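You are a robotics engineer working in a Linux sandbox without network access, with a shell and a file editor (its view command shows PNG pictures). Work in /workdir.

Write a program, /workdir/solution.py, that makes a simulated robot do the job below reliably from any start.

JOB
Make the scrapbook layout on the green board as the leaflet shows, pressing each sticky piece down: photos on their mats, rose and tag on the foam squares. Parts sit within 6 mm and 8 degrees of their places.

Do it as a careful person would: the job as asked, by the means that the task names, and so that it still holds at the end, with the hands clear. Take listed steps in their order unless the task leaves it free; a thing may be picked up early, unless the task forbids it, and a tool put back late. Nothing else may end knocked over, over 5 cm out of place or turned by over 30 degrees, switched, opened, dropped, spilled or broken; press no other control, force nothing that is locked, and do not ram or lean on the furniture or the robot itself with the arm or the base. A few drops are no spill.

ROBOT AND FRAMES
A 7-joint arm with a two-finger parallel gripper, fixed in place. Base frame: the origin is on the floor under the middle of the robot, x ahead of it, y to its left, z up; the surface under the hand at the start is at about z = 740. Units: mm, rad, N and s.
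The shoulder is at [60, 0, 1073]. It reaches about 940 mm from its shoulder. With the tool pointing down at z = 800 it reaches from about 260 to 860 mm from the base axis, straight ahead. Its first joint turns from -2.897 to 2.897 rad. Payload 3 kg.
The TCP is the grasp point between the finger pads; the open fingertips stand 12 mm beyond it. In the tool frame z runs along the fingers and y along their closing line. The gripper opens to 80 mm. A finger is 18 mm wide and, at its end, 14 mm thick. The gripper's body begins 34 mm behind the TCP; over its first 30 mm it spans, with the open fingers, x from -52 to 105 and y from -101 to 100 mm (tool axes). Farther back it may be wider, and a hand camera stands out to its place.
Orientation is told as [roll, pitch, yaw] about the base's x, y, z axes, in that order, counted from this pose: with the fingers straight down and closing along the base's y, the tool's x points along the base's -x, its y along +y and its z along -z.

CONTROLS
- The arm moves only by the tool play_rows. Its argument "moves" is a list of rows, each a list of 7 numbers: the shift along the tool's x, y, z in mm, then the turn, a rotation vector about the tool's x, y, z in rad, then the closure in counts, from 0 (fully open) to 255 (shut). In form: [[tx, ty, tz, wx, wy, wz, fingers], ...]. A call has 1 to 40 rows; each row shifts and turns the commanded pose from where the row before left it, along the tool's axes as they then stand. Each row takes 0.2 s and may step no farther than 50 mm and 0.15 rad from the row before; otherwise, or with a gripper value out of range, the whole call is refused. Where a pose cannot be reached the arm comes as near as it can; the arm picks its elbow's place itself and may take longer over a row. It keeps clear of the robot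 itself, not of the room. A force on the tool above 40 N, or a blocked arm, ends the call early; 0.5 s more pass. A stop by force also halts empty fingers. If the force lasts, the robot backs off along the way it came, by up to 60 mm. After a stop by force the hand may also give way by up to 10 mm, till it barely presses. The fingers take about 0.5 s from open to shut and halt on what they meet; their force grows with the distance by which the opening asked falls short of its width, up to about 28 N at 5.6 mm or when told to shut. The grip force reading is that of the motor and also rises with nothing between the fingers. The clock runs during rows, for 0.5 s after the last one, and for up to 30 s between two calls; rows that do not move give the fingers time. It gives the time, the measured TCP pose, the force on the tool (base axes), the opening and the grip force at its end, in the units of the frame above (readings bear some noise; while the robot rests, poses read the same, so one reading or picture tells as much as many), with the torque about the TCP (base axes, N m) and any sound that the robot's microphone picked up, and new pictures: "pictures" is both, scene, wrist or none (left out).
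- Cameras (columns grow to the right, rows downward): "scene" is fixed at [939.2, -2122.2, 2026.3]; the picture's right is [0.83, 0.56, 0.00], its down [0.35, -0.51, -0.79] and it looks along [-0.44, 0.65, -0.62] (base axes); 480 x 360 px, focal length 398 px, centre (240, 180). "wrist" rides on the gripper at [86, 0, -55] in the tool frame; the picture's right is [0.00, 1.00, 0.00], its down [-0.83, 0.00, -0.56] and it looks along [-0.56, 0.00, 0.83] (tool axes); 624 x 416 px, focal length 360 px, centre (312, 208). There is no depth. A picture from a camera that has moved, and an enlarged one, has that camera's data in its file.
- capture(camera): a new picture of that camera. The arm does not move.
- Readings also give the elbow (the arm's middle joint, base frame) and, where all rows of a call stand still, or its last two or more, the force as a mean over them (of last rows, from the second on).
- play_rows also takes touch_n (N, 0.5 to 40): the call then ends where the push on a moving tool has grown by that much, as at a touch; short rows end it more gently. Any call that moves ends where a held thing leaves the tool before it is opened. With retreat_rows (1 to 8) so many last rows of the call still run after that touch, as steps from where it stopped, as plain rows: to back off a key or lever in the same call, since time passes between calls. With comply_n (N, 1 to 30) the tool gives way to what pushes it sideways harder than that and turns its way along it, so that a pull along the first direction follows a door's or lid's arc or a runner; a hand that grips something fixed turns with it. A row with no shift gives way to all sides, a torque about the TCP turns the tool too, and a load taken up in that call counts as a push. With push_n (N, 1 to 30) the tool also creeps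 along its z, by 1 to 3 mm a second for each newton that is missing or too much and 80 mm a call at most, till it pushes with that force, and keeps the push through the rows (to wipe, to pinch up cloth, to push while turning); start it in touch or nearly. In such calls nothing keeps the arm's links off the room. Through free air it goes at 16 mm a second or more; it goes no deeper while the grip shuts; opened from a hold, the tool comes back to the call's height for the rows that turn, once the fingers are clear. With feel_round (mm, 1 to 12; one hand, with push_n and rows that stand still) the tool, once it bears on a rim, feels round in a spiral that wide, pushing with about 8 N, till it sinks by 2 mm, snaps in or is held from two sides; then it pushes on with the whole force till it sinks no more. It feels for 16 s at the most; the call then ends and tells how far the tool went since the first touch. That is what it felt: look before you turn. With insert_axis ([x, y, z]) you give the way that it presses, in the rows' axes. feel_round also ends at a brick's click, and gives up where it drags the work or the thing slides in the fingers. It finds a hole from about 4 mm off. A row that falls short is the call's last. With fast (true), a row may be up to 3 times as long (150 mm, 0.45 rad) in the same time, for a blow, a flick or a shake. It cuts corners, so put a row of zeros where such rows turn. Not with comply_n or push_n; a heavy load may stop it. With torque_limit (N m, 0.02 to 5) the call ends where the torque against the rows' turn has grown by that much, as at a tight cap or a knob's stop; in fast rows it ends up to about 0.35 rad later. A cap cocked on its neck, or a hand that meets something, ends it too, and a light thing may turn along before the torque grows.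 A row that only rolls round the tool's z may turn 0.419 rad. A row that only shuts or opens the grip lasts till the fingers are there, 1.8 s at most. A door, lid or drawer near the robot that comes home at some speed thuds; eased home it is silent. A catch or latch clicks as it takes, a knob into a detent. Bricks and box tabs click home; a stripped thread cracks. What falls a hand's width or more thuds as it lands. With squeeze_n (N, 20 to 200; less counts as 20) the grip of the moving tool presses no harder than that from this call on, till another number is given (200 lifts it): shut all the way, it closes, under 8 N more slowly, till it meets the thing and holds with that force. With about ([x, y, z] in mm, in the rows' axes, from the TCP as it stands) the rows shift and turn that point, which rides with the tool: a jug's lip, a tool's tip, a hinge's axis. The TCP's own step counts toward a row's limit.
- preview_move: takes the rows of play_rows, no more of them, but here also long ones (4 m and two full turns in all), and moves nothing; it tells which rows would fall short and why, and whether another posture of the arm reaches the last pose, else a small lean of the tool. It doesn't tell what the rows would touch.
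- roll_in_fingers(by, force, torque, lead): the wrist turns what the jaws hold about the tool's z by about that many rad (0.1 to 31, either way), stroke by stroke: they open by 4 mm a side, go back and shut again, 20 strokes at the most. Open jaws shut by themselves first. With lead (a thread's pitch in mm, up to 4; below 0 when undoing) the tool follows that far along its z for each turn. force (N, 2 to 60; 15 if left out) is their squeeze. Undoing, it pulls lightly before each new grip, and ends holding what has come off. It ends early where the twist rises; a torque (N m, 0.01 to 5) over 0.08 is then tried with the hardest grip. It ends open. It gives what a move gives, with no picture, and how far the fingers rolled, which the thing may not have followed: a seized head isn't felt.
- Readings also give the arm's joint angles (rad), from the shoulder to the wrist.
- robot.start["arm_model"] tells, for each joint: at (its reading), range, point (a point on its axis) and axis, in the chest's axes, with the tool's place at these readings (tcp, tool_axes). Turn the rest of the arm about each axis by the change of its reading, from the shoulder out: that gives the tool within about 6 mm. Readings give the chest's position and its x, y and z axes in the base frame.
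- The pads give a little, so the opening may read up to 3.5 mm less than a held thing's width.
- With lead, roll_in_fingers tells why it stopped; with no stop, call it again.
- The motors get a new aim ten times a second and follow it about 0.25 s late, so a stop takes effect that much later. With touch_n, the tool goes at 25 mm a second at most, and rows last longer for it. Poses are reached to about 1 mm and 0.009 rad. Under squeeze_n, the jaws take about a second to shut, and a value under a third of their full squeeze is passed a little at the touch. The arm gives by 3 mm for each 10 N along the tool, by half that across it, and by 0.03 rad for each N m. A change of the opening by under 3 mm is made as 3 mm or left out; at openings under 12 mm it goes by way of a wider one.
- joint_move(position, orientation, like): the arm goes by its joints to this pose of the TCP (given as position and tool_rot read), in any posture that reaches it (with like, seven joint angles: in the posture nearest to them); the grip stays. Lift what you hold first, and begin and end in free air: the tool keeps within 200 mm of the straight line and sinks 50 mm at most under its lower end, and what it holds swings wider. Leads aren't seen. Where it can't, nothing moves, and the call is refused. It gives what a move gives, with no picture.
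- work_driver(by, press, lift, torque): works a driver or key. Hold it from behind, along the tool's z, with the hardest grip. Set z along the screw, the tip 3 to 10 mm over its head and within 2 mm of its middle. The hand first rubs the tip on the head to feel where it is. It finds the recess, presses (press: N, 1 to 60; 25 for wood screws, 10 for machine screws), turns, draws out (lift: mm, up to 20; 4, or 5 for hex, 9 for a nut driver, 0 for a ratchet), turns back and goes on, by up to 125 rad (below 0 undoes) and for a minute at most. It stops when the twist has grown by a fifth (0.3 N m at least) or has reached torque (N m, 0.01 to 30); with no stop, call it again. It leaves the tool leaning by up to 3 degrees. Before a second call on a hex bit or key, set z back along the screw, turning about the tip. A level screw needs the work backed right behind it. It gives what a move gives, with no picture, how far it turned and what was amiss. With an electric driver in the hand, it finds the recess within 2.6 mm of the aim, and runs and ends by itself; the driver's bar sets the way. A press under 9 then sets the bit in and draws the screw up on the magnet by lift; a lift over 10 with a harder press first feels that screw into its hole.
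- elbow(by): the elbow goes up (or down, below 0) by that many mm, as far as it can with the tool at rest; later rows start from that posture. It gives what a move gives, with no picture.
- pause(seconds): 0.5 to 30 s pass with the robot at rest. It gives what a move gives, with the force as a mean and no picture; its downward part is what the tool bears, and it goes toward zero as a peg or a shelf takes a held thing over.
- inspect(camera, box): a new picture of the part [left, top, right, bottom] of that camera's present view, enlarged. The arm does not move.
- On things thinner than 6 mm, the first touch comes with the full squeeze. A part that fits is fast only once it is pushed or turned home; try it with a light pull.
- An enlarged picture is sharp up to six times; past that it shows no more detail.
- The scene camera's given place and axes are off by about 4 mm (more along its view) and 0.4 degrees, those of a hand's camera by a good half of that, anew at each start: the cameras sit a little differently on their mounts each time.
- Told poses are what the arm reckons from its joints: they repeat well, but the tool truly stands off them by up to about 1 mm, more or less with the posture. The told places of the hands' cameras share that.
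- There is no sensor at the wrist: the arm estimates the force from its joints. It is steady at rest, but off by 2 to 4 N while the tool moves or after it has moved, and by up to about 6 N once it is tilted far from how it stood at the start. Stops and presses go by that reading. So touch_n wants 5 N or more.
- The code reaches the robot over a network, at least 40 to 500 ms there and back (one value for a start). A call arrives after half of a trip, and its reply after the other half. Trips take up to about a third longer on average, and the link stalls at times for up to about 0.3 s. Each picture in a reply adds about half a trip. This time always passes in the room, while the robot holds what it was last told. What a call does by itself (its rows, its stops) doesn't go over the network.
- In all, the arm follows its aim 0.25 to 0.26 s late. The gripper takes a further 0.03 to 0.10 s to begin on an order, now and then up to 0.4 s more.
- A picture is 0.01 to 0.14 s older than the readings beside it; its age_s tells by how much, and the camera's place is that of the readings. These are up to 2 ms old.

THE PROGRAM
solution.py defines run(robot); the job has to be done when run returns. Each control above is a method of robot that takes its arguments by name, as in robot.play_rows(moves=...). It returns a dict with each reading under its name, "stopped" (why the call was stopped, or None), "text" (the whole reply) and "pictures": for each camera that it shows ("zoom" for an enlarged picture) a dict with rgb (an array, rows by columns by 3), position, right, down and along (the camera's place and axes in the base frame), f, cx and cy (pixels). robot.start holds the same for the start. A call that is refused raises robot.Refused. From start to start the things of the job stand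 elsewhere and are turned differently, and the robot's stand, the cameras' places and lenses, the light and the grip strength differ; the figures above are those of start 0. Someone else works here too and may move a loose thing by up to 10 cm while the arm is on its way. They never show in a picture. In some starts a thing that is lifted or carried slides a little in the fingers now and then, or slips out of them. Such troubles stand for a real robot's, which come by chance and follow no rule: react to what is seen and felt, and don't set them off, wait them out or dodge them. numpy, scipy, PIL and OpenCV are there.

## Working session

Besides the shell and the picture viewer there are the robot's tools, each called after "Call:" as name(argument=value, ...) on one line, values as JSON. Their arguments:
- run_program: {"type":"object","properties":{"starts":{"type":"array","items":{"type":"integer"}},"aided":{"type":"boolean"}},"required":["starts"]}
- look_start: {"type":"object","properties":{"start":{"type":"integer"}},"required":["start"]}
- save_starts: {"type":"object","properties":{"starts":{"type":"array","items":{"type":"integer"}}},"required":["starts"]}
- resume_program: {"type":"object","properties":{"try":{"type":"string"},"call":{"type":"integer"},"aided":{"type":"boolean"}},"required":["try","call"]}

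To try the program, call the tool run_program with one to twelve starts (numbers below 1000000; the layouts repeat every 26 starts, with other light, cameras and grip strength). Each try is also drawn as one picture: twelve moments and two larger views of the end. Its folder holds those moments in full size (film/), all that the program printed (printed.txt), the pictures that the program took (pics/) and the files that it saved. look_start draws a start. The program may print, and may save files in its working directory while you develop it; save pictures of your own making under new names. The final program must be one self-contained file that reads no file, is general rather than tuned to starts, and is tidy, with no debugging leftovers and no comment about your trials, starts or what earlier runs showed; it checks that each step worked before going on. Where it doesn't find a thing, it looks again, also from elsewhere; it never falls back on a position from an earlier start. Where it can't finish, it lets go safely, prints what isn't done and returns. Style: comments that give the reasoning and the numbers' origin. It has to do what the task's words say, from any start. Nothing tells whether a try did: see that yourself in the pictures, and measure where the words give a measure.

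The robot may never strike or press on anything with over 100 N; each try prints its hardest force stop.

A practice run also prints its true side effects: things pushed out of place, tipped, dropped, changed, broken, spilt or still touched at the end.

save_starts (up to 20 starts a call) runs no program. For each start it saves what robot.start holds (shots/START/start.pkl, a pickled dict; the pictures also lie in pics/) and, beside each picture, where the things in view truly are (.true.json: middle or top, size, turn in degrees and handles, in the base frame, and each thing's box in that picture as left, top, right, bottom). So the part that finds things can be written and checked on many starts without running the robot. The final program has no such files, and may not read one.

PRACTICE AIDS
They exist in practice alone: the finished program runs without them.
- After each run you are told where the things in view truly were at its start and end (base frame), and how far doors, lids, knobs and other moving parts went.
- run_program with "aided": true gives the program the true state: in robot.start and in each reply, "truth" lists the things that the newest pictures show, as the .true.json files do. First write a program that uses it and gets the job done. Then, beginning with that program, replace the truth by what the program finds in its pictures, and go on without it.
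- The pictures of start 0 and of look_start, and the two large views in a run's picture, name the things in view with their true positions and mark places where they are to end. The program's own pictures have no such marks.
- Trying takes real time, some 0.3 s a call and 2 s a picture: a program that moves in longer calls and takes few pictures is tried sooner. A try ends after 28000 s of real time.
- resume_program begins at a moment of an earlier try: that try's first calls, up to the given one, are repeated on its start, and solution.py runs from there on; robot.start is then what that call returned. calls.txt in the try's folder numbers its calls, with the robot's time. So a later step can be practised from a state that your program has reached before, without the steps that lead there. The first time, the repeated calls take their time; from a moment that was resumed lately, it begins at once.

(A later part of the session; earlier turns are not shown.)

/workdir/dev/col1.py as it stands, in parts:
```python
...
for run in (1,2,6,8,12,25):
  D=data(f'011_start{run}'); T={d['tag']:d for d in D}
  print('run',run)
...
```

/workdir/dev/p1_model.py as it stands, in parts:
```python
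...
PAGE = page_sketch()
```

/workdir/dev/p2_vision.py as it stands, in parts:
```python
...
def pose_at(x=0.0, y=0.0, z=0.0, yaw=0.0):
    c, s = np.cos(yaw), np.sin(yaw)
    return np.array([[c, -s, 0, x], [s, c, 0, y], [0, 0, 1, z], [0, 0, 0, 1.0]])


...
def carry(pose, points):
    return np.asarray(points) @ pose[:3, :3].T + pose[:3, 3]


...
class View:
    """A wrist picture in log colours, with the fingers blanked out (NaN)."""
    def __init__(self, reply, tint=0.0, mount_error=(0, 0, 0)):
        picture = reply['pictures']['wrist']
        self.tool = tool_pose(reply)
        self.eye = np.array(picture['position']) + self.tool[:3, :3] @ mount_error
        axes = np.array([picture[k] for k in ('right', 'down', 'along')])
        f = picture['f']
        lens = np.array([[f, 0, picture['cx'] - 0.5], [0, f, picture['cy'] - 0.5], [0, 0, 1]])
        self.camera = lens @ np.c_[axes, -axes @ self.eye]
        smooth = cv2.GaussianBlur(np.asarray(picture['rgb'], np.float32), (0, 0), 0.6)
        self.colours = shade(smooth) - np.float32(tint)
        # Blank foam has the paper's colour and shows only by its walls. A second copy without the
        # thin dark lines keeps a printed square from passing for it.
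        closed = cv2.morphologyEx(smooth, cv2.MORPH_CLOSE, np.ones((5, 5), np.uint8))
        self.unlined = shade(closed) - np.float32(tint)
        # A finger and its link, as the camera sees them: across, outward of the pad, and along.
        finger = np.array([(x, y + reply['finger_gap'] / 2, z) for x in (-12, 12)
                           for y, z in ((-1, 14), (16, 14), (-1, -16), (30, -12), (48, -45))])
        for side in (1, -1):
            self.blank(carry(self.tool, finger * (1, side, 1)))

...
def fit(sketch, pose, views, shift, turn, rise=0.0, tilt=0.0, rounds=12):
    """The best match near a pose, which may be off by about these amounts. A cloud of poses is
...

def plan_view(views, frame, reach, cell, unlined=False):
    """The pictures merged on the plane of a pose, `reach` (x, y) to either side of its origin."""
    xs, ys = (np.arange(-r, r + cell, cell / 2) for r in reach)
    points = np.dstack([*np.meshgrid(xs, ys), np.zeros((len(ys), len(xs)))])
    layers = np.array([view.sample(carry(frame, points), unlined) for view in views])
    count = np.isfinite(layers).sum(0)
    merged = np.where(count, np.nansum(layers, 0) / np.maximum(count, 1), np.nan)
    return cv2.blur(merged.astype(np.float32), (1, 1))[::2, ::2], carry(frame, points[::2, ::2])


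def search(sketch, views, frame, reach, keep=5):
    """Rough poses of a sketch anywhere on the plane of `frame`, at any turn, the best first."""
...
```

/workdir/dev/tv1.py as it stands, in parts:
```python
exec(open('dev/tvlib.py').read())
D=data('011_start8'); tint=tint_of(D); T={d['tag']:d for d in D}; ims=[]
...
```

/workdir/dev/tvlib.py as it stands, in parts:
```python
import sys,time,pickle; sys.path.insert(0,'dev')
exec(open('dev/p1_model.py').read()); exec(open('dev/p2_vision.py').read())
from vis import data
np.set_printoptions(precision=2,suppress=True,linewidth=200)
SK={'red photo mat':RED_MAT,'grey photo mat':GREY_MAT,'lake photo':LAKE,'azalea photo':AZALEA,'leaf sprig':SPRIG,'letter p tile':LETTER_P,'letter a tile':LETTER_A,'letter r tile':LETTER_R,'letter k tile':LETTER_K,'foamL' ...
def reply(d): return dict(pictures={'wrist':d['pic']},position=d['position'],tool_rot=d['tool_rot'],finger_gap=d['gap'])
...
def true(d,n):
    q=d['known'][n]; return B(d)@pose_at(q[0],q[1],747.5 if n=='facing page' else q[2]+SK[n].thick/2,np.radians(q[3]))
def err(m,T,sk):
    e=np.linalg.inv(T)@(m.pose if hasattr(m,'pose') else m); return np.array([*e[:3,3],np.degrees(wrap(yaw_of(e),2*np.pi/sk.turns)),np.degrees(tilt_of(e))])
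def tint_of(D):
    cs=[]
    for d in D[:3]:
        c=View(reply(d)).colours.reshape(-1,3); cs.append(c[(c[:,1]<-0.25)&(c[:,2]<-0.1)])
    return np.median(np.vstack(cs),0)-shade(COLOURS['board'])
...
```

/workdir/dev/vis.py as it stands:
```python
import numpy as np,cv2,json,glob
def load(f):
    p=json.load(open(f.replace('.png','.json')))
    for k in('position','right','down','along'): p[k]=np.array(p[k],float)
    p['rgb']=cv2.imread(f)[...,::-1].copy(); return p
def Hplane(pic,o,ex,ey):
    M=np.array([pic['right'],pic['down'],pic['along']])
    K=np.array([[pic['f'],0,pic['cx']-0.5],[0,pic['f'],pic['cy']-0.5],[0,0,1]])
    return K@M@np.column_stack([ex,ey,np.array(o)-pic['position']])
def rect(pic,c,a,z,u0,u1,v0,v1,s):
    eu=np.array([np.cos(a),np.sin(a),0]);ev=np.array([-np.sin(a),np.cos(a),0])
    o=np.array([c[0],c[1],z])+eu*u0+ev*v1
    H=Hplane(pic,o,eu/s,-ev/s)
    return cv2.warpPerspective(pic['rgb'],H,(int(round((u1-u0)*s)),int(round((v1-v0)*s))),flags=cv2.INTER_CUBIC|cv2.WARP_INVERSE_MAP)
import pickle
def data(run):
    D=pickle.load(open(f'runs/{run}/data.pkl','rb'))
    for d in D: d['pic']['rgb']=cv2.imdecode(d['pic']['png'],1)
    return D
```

View /workdir/pics/tv1.png

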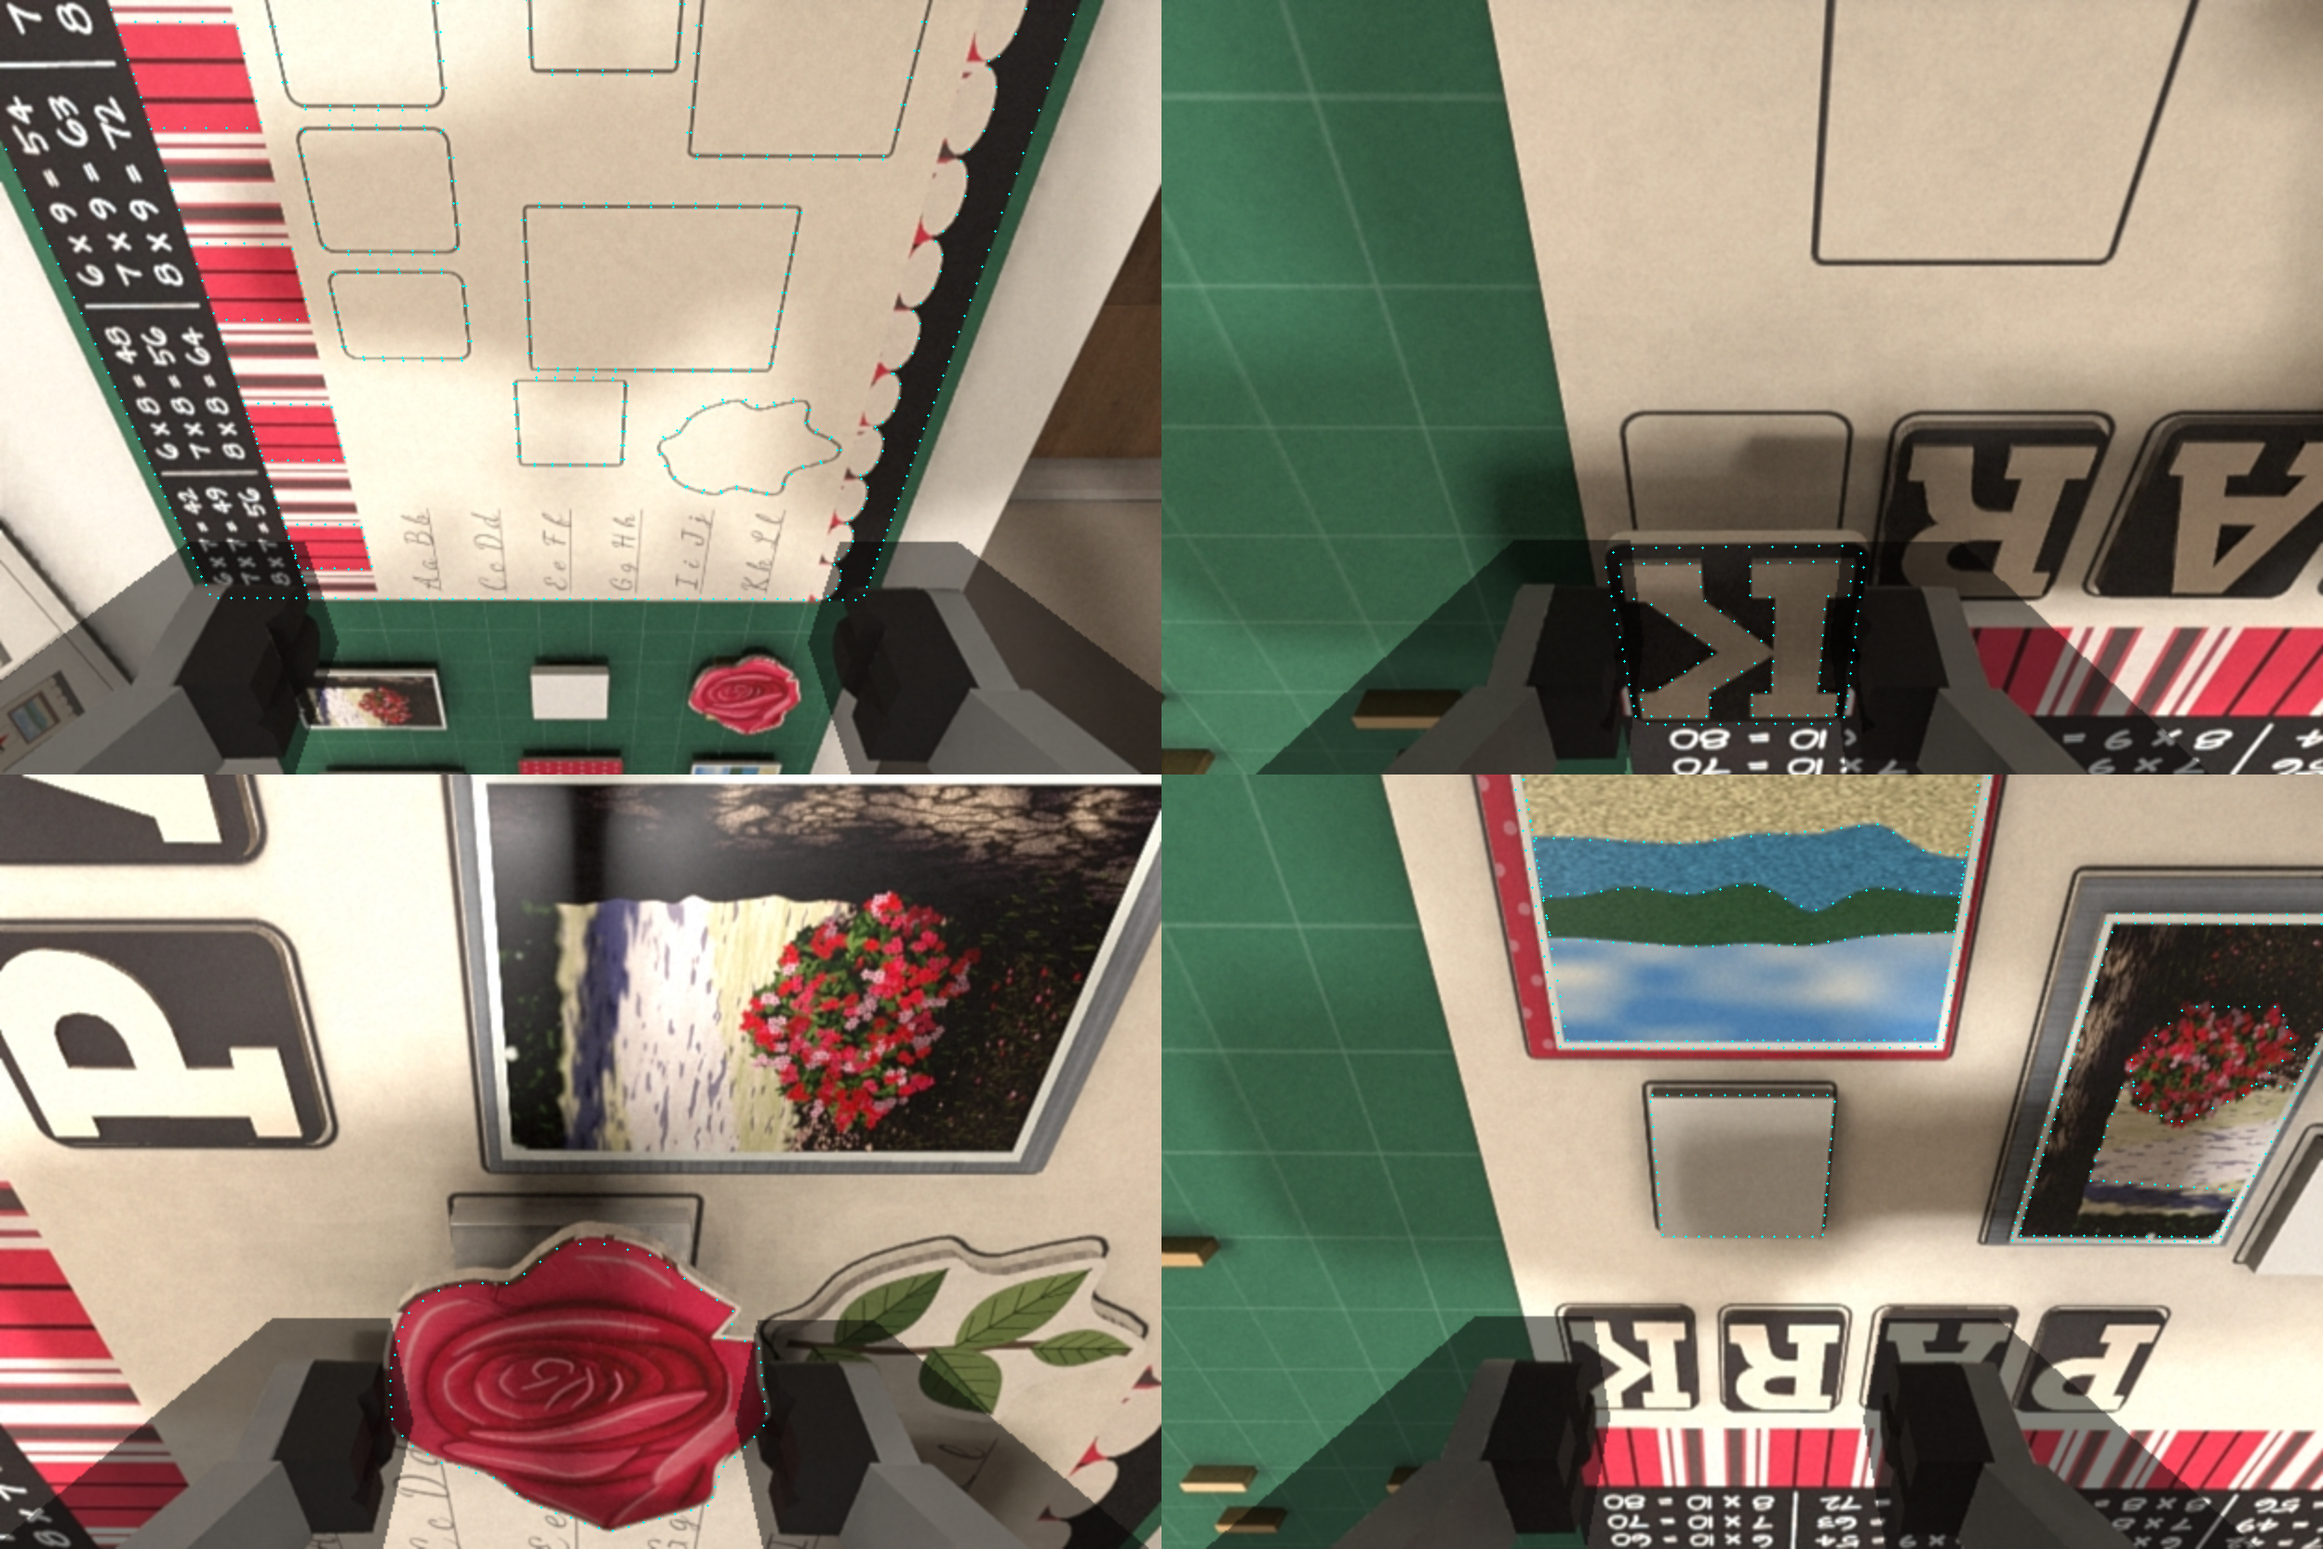

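```bash
cd /workdir && python - <<'E'
s=open('dev/p2_vision.py').read()
s=s.replace("""for x in (-12, 12)
                           for y, z in ((-1, 14), (16, 14), (-1, -16), (30, -12), (48, -45))])""","""for x in (-10, 10)
                           for y, z in ((-0.5, 13), (15, 13), (-0.5, -16), (24, -10), (44, -40))])""")
s=s.replace("cv2.blur(merged.astype(np.float32), (1, 1))[::2, ::2], carry(frame, points[::2, ::2])","""halve(merged.astype(np.float32)), halve(carry(frame, points))""")
s=s.replace("xs, ys = (np.arange(-r, r + cell, cell / 2) for r in reach)","xs, ys = (np.arange(-2 * (r // cell), 2 * (r // cell)) * cell / 2 for r in reach)")
s=s.replace('''def plan_view(''','''def halve(image):
    return (image[::2, ::2] + image[1::2, ::2] + image[::2, 1::2] + image[1::2, 1::2]) / 4


def plan_view(''')
open('dev/p2_vision.py','w').write(s)
E
cat >> dev/tvlib.py <<'E'
def calib(D,tint):
    T={d['tag']:d for d in D}; e=np.zeros(3); page=true(T[('cal',0)],'facing page')
    for it in range(2):
        vs=[View(reply(T[('cal',i)]),tint,e) for i in (0,1)]
        ms=[fit(PAGE,page,[v],2,0.01,rise=2,rounds=20) for v in vs]
        A=np.vstack([np.c_[-v.tool[:3,:3],np.eye(3)[:,:2]] for v in vs]); b=np.concatenate([m.pose[:3,3]-[0,0,747.5] for m in ms])
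        x=np.linalg.lstsq(A,b,rcond=None)[0]; e=e+x[:3]
    return e,x[3:]-page[:2,3],[round(m.quality,2) for m in ms]
E
cat > dev/tv2.py <<'E'
exec(open('dev/tvlib.py').read())
CAL={}
for run in (1,2,6,8,12,25):
    D=data(f'011_start{run}'); tint=tint_of(D); t0=time.time(); e,pe,q=calib(D,tint); CAL[run]=(tint,e)
    print('run',run,'tint',tint,'mount',e,'page err',pe,q,round(time.time()-t0,1))
    vs=[View(reply(d),tint,e) for d in D[:3]]; d=D[0]
    t0=time.time(); fr=true(d,'facing page')
    c=search(PAGE,vs,pose_at(*fr[:2,3]+[50,-80],747.5),(400,400),3); ms=[fit(PAGE,p,vs,6,0.06,rounds=16) for p in c]
    print('  page',[(err(m,fr,PAGE)[[0,1,3]].round(1).tolist(),round(m.quality,2)) for m in ms],round(time.time()-t0,1))
    for n,sk in SK.items():
        if n in('facing page','foamR'): continue
        t0=time.time(); c=search(sk,vs,fr@pose_at(z=5.5+sk.thick),(380,160),6); t1=time.time()
        ms=[fit(sk,p,vs,2,0.08,rounds=8) for p in c]; Ts=[true(d,n)]+([true(d,'foamR')] if n=='foamL' else [])
        ok=[any(np.abs(err(m,T,sk)[[0,1,3]]).max()<4 for T in Ts) for m in ms]
        g=[(i,round(m.quality,2),min((err(m,T,sk)[[0,1,3]].round(1).tolist() for T in Ts),key=lambda e:np.abs(e).max())) for i,m in enumerate(ms) if ok[i]]
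        bad=max([m for i,m in enumerate(ms) if not ok[i]],key=lambda m:m.quality)
        print('  %-15s'%n,g[:2],'false %.2f (c%.2f e%.2f)'%(bad.quality,bad.colour,bad.edge),(np.linalg.inv(fr)@bad.pose)[:2,3].round(),'t %.1f %.1f'%(t1-t0,time.time()-t1))
pickle.dump(CAL,open('dev/cal.pkl','wb'))
E
python dev/tv2.py 2>&1 | sed 's/np.float32//g; s/np.float64//g'
```

```text
run 1 tint [-0.14  0.03  0.04] mount [-1.56 -2.53  3.54] page err [0.67 0.46] [(0.85), (0.88)] 1.0
  page [([1.3, 1.0, -0.0], (0.78)), ([1.1, 1.0, -179.9], (0.4)), ([0.7, 0.6, -90.0], (0.37))] 1.8
  red photo mat   [(0, (0.94), [2.3, 0.3, 0.3]), (2, (0.93), [2.3, 0.1, -1.2])] false 0.81 (c0.86 e0.75) [-334.  -14.] t 0.2 0.3
  grey photo mat  [(0, (0.92), [0.8, 0.2, 0.2]), (2, (0.92), [0.9, 0.2, -0.2])] false 0.62 (c0.81 e0.48) [-345.   91.] t 0.2 0.3
  lake photo      [(0, (0.8), [0.6, 0.8, 0.2]), (3, (0.79), [0.8, 0.8, 0.2])] false 0.59 (c0.58 e0.61) [-337. -109.] t 0.2 0.6
  azalea photo    [(0, (0.67), [0.3, 0.2, 0.3])] false 0.52 (c0.54 e0.50) [ 42. 128.] t 0.3 0.5
  leaf sprig      [(0, (0.73), [1.2, 0.4, 0.4])] false 0.37 (c0.33 e0.42) [239. -10.] t 0.2 0.4
  letter p tile   [(1, (0.68), [1.6, 0.1, -0.5])] false 0.71 (c0.61 e0.83) [335.  26.] t 0.2 0.3
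  letter a tile   [(0, (0.78), [1.3, -0.2, 0.2])] false 0.56 (c0.48 e0.66) [335.  25.] t 0.2 0.3
  letter r tile   [(0, (0.8), [1.4, 0.1, -0.1])] false 0.69 (c0.64 e0.75) [269. 116.] t 0.2 0.3
  letter k tile   [(0, (0.75), [1.5, 0.0, 0.2])] false 0.68 (c0.64 e0.71) [337.  25.] t 0.2 0.3
  foamL           [(0, (0.96), [1.3, 0.4, -0.0]), (1, (0.87), [1.3, -0.0, 0.0])] false 0.72 (c0.70 e0.74) [-231.  108.] t 0.1 0.2
  journaling tag  [(0, (0.93), [1.3, -0.2, 0.3]), (5, (0.91), [0.8, 0.1, 1.6])] false 0.79 (c0.88 e0.70) [327. -90.] t 0.3 0.3
  chipboard rose  [] false 0.83 (c0.88 e0.78) [-308.  -18.] t 0.2 0.2
run 2 tint [-0.1  0.  -0. ] mount [ 0.88 -0.34  3.56] page err [ 0.5  -0.09] [(0.84), (0.87)] 0.9
  page [([0.5, -1.0, 0.3], (0.68)), ([0.3, -1.3, -180.0], (0.39)), ([0.5, -31.8, -179.8], (0.36))] 1.7
  red photo mat   [(0, (0.93), [0.6, -1.5, -0.3]), (2, (0.93), [0.9, -1.3, -0.1])] false 0.81 (c0.85 e0.77) [-334.  -17.] t 0.2 0.3
  grey photo mat  [(0, (0.85), [0.2, -1.7, -0.3]), (1, (0.85), [0.0, -1.9, 0.4])] false 0.68 (c0.83 e0.56) [-340.   74.] t 0.2 0.3
  lake photo      [(0, (0.77), [0.2, -1.2, 0.3]), (2, (0.77), [0.3, -1.2, 0.5])] false 0.60 (c0.58 e0.62) [-339. -111.] t 0.2 0.6
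  azalea photo    [(0, (0.61), [-0.7, -1.3, 0.3])] false 0.50 (c0.46 e0.54) [ 37. 126.] t 0.3 0.5
  leaf sprig      [(0, (0.77), [0.4, -1.0, 0.7]), (1, (0.76), [0.1, -1.0, 1.7])] false 0.40 (c0.39 e0.42) [241. -26.] t 0.2 0.4
  letter p tile   [(0, (0.72), [-0.5, -0.9, -1.0])] false 0.74 (c0.67 e0.80) [334.  24.] t 0.2 0.3
  letter a tile   [(0, (0.74), [-0.6, -3.1, 0.4])] false 0.59 (c0.55 e0.64) [335.  23.] t 0.2 0.3
  letter r tile   [(0, (0.8), [-0.2, -1.3, -1.5])] false 0.70 (c0.68 e0.71) [267. 114.] t 0.2 0.3
  letter k tile   [(0, (0.76), [-0.3, -1.4, 1.0])] false 0.69 (c0.70 e0.68) [336.  23.] t 0.2 0.4
  foamL           [(0, (0.96), [1.0, -0.9, 0.3]), (1, (0.94), [0.7, -1.4, 0.2])] false 0.68 (c0.73 e0.64) [-232.  105.] t 0.1 0.2
  journaling tag  [(0, (0.91), [0.2, -0.8, 0.2]), (5, (0.91), [0.4, -0.9, 1.3])] false 0.78 (c0.86 e0.71) [325. -92.] t 0.3 0.3
  chipboard rose  [(5, (0.82), [1.2, -2.1, 0.8])] false 0.82 (c0.86 e0.77) [-310.  -19.] t 0.2 0.2
run 6 tint [ 0.    0.02 -0.06] mount [-4.4  -0.61  3.74] page err [-0.4   0.34] [(0.82), (0.85)] 0.9
  page [([-0.6, -0.6, 0.2], (0.72)), ([-0.8, -0.8, -179.8], (0.39)), ([-1.1, -1.4, -90.0], (0.36))] 1.7
  red photo mat   [(0, (0.92), [-0.5, -0.6, 0.2]), (2, (0.91), [-0.7, -1.3, -1.5])] false 0.81 (c0.84 e0.78) [-336.  -16.] t 0.2 0.3
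  grey photo mat  [(0, (0.89), [-0.1, -1.2, 0.1]), (2, (0.89), [-0.2, -1.3, -0.1])] false 0.68 (c0.82 e0.56) [-341.   75.] t 0.2 0.4
  lake photo      [(0, (0.79), [-0.8, -0.5, -0.0]), (3, (0.78), [-0.6, -0.4, -0.0])] false 0.59 (c0.58 e0.60) [-339. -111.] t 0.2 0.6
  azalea photo    [(0, (0.62), [-1.1, -1.3, 0.0])] false 0.48 (c0.44 e0.53) [ 40. 126.] t 0.3 0.5
  leaf sprig      [(0, (0.72), [-0.3, 0.1, 0.3])] false 0.37 (c0.34 e0.40) [237. -11.] t 0.2 0.4
  letter p tile   [] false 0.65 (c0.55 e0.77) [333.  25.] t 0.2 0.3
  letter a tile   [(0, (0.65), [-0.8, -1.0, 0.1])] false 0.53 (c0.45 e0.64) [333.  24.] t 0.2 0.3
  letter r tile   [(0, (0.73), [-1.0, -0.6, -0.3])] false 0.65 (c0.61 e0.69) [334.  25.] t 0.2 0.3
  letter k tile   [(2, (0.61), [-0.9, -0.9, 0.7])] false 0.62 (c0.59 e0.66) [335.  24.] t 0.2 0.4
  foamL           [(0, (0.96), [0.2, -1.1, -0.1]), (1, (0.88), [0.0, -0.3, 0.0])] false 0.77 (c0.79 e0.76) [-233.  107.] t 0.1 0.3
  journaling tag  [(0, (0.91), [0.1, -0.1, 0.3]), (2, (0.91), [-0.2, -0.1, -0.5])] false 0.77 (c0.89 e0.67) [324. -91.] t 0.3 0.3
  chipboard rose  [] false 0.82 (c0.84 e0.79) [-310.  -19.] t 0.2 0.2
run 8 tint [ 0.1  -0.01  0.03] mount [-0.02 -0.66  0.93] page err [-0.38 -0.45] [(0.77), (0.82)] 1.0
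  page [([2.0, 0.4, -0.0], (0.61)), ([1.6, -0.1, 179.9], (0.35)), ([1.9, -44.8, -0.2], (0.31))] 1.8
  red photo mat   [(0, (0.91), [2.5, -0.0, -0.3]), (2, (0.91), [2.4, 0.2, -1.0])] false 0.80 (c0.79 e0.81) [-332.  -14.] t 0.2 0.3
  grey photo mat  [(0, (0.9), [2.5, 0.5, 0.3]), (2, (0.9), [2.7, 0.1, 0.3])] false 0.60 (c0.75 e0.48) [-328.  108.] t 0.2 0.3
  lake photo      [(0, (0.77), [1.3, 0.2, 0.0]), (2, (0.77), [1.5, 0.2, -0.1])] false 0.58 (c0.58 e0.58) [-337. -110.] t 0.3 0.7
  azalea photo    [(0, (0.6), [1.8, 0.3, 0.3])] false 0.47 (c0.42 e0.52) [ 42. 127.] t 0.3 0.5
  leaf sprig      [(0, (0.74), [1.8, 0.1, 0.4])] false 0.38 (c0.40 e0.37) [240. -27.] t 0.2 0.4
  letter p tile   [(2, (0.6), [2.2, -0.7, -1.3])] false 0.68 (c0.61 e0.76) [335.  25.] t 0.2 0.3
  letter a tile   [(0, (0.67), [2.2, -0.3, -0.0])] false 0.57 (c0.50 e0.64) [336.  25.] t 0.2 0.3
  letter r tile   [(0, (0.74), [2.2, -0.3, -0.4])] false 0.64 (c0.63 e0.66) [336.  25.] t 0.2 0.3
  letter k tile   [(2, (0.65), [2.3, -0.5, 1.1])] false 0.65 (c0.64 e0.67) [338.  25.] t 0.2 0.3
  foamL           [(0, (0.95), [1.9, 0.4, -0.2]), (1, (0.88), [1.7, -0.1, -0.0])] false 0.72 (c0.71 e0.72) [-230.  108.] t 0.1 0.2
  journaling tag  [(0, (0.91), [1.5, 0.1, -0.1]), (2, (0.91), [1.2, 0.2, -0.8])] false 0.79 (c0.88 e0.71) [326. -90.] t 0.3 0.3
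  chipboard rose  [] false 0.82 (c0.84 e0.80) [-308.  -18.] t 0.2 0.2
run 12 tint [-0.07  0.01  0.04] mount [ 3.9  -2.11 -6.58] page err [-0.57  0.68] [(0.77), (0.7)] 0.9
  page [([-0.6, -0.7, 0.1], (0.63)), ([-0.3, -5.7, 179.8], (0.38)), ([-0.8, -45.4, 180.0], (0.31))] 1.7
  red photo mat   [(0, (0.9), [1.3, -0.3, -0.0]), (1, (0.87), [-1.9, -0.3, -0.4])] false 0.59 (c0.67 e0.52) [-328.   -7.] t 0.2 0.3
  grey photo mat  [(0, (0.95), [0.9, -0.5, 0.1]), (3, (0.95), [1.0, -1.0, 0.2])] false 0.65 (c0.77 e0.55) [-329.  107.] t 0.2 0.3
  lake photo      [(0, (0.73), [0.1, 0.1, -0.1]), (3, (0.72), [0.2, 0.1, -0.2])] false 0.55 (c0.60 e0.52) [-337. -110.] t 0.2 0.6
  azalea photo    [(0, (0.58), [0.3, -0.7, -0.2])] false 0.46 (c0.36 e0.59) [-39. 126.] t 0.3 0.5
  leaf sprig      [(0, (0.76), [-0.9, -0.9, 0.5])] false 0.36 (c0.30 e0.44) [-66. 123.] t 0.2 0.3
  letter p tile   [(1, (0.64), [-1.0, -2.0, -0.3])] false 0.68 (c0.63 e0.74) [333.  23.] t 0.2 0.3
  letter a tile   [(1, (0.61), [-0.6, -1.7, -0.5])] false 0.56 (c0.52 e0.61) [333.  23.] t 0.2 0.3
  letter r tile   [(0, (0.74), [-0.8, -1.6, 0.3])] false 0.64 (c0.63 e0.66) [334.  24.] t 0.2 0.3
  letter k tile   [(1, (0.65), [-0.5, -1.8, 0.4])] false 0.65 (c0.65 e0.65) [335.  23.] t 0.2 0.4
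  foamL           [(0, (0.96), [-0.2, -0.5, -0.2]), (1, (0.94), [-0.7, -0.8, -0.1])] false 0.75 (c0.78 e0.72) [-231.  106.] t 0.1 0.2
  journaling tag  [(0, (0.92), [-1.1, -0.4, -0.7]), (2, (0.91), [-1.2, -0.4, -1.7])] false 0.82 (c0.90 e0.75) [324. -92.] t 0.3 0.3
  chipboard rose  [] false 0.83 (c0.84 e0.82) [-306.  -16.] t 0.2 0.2
run 25 tint [ 0.3   0.02 -0.03] mount [-1.58 -1.73  1.89] page err [ 0.96 -0.41] [(0.54), (0.76)] 1.0
  page [([0.2, 0.2, 0.0], (0.48)), ([0.2, 0.2, 180.0], (0.26)), ([0.7, -0.6, -90.1], (0.24))] 1.8
  red photo mat   [(0, (0.94), [1.2, 0.6, -0.1]), (2, (0.93), [1.1, 0.6, -1.2])] false 0.81 (c0.85 e0.78) [-334.  -14.] t 0.2 0.3
  grey photo mat  [(0, (0.96), [0.8, 0.1, -0.1]), (2, (0.95), [0.8, -0.2, -0.1])] false 0.65 (c0.76 e0.56) [-329.  110.] t 0.2 0.3
  lake photo      [(0, (0.8), [-0.1, 0.3, 0.1]), (2, (0.8), [-0.1, 0.4, -0.1])] false 0.59 (c0.57 e0.60) [-338. -109.] t 0.2 0.6
  azalea photo    [(0, (0.63), [0.5, -0.3, -0.1])] false 0.49 (c0.48 e0.51) [-32. 128.] t 0.2 0.5
  leaf sprig      [(0, (0.64), [-0.1, -0.0, 0.4])] false 0.32 (c0.28 e0.37) [236. -17.] t 0.2 0.3
  letter p tile   [] false 0.49 (c0.45 e0.54) [ 56. 118.] t 0.2 0.3
  letter a tile   [] false 0.50 (c0.51 e0.50) [-19. 123.] t 0.2 0.3
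  letter r tile   [(1, (0.51), [-0.2, -1.1, -0.9])] false 0.44 (c0.41 e0.47) [-19. 123.] t 0.2 0.3
  letter k tile   [] false 0.43 (c0.44 e0.43) [-39. 126.] t 0.2 0.3
  foamL           [(0, (0.78), [0.5, -0.4, -0.1])] false 0.60 (c0.48 e0.74) [-231.  108.] t 0.1 0.2
  journaling tag  [(0, (0.83), [-0.2, -1.2, -0.0]), (5, (0.83), [0.1, -1.2, 1.2])] false 0.72 (c0.72 e0.72) [326. -91.] t 0.3 0.3
  chipboard rose  [] false 0.82 (c0.86 e0.79) [-309.  -18.] t 0.2 0.2
```

```bash
cd /workdir && cat > dev/tv3.py <<'E'
exec(open('dev/tvlib.py').read())
ims=[]
for run in (25,6,12):
    D=data(f'011_start{run}')
    ims.append(np.hstack([d['pic']['rgb'] for d in D[:3]]))
cv2.imwrite('pics/tv3.png',np.vstack(ims)[...,::-1])
E
python dev/tv3.py
```

```text
(no output)
```

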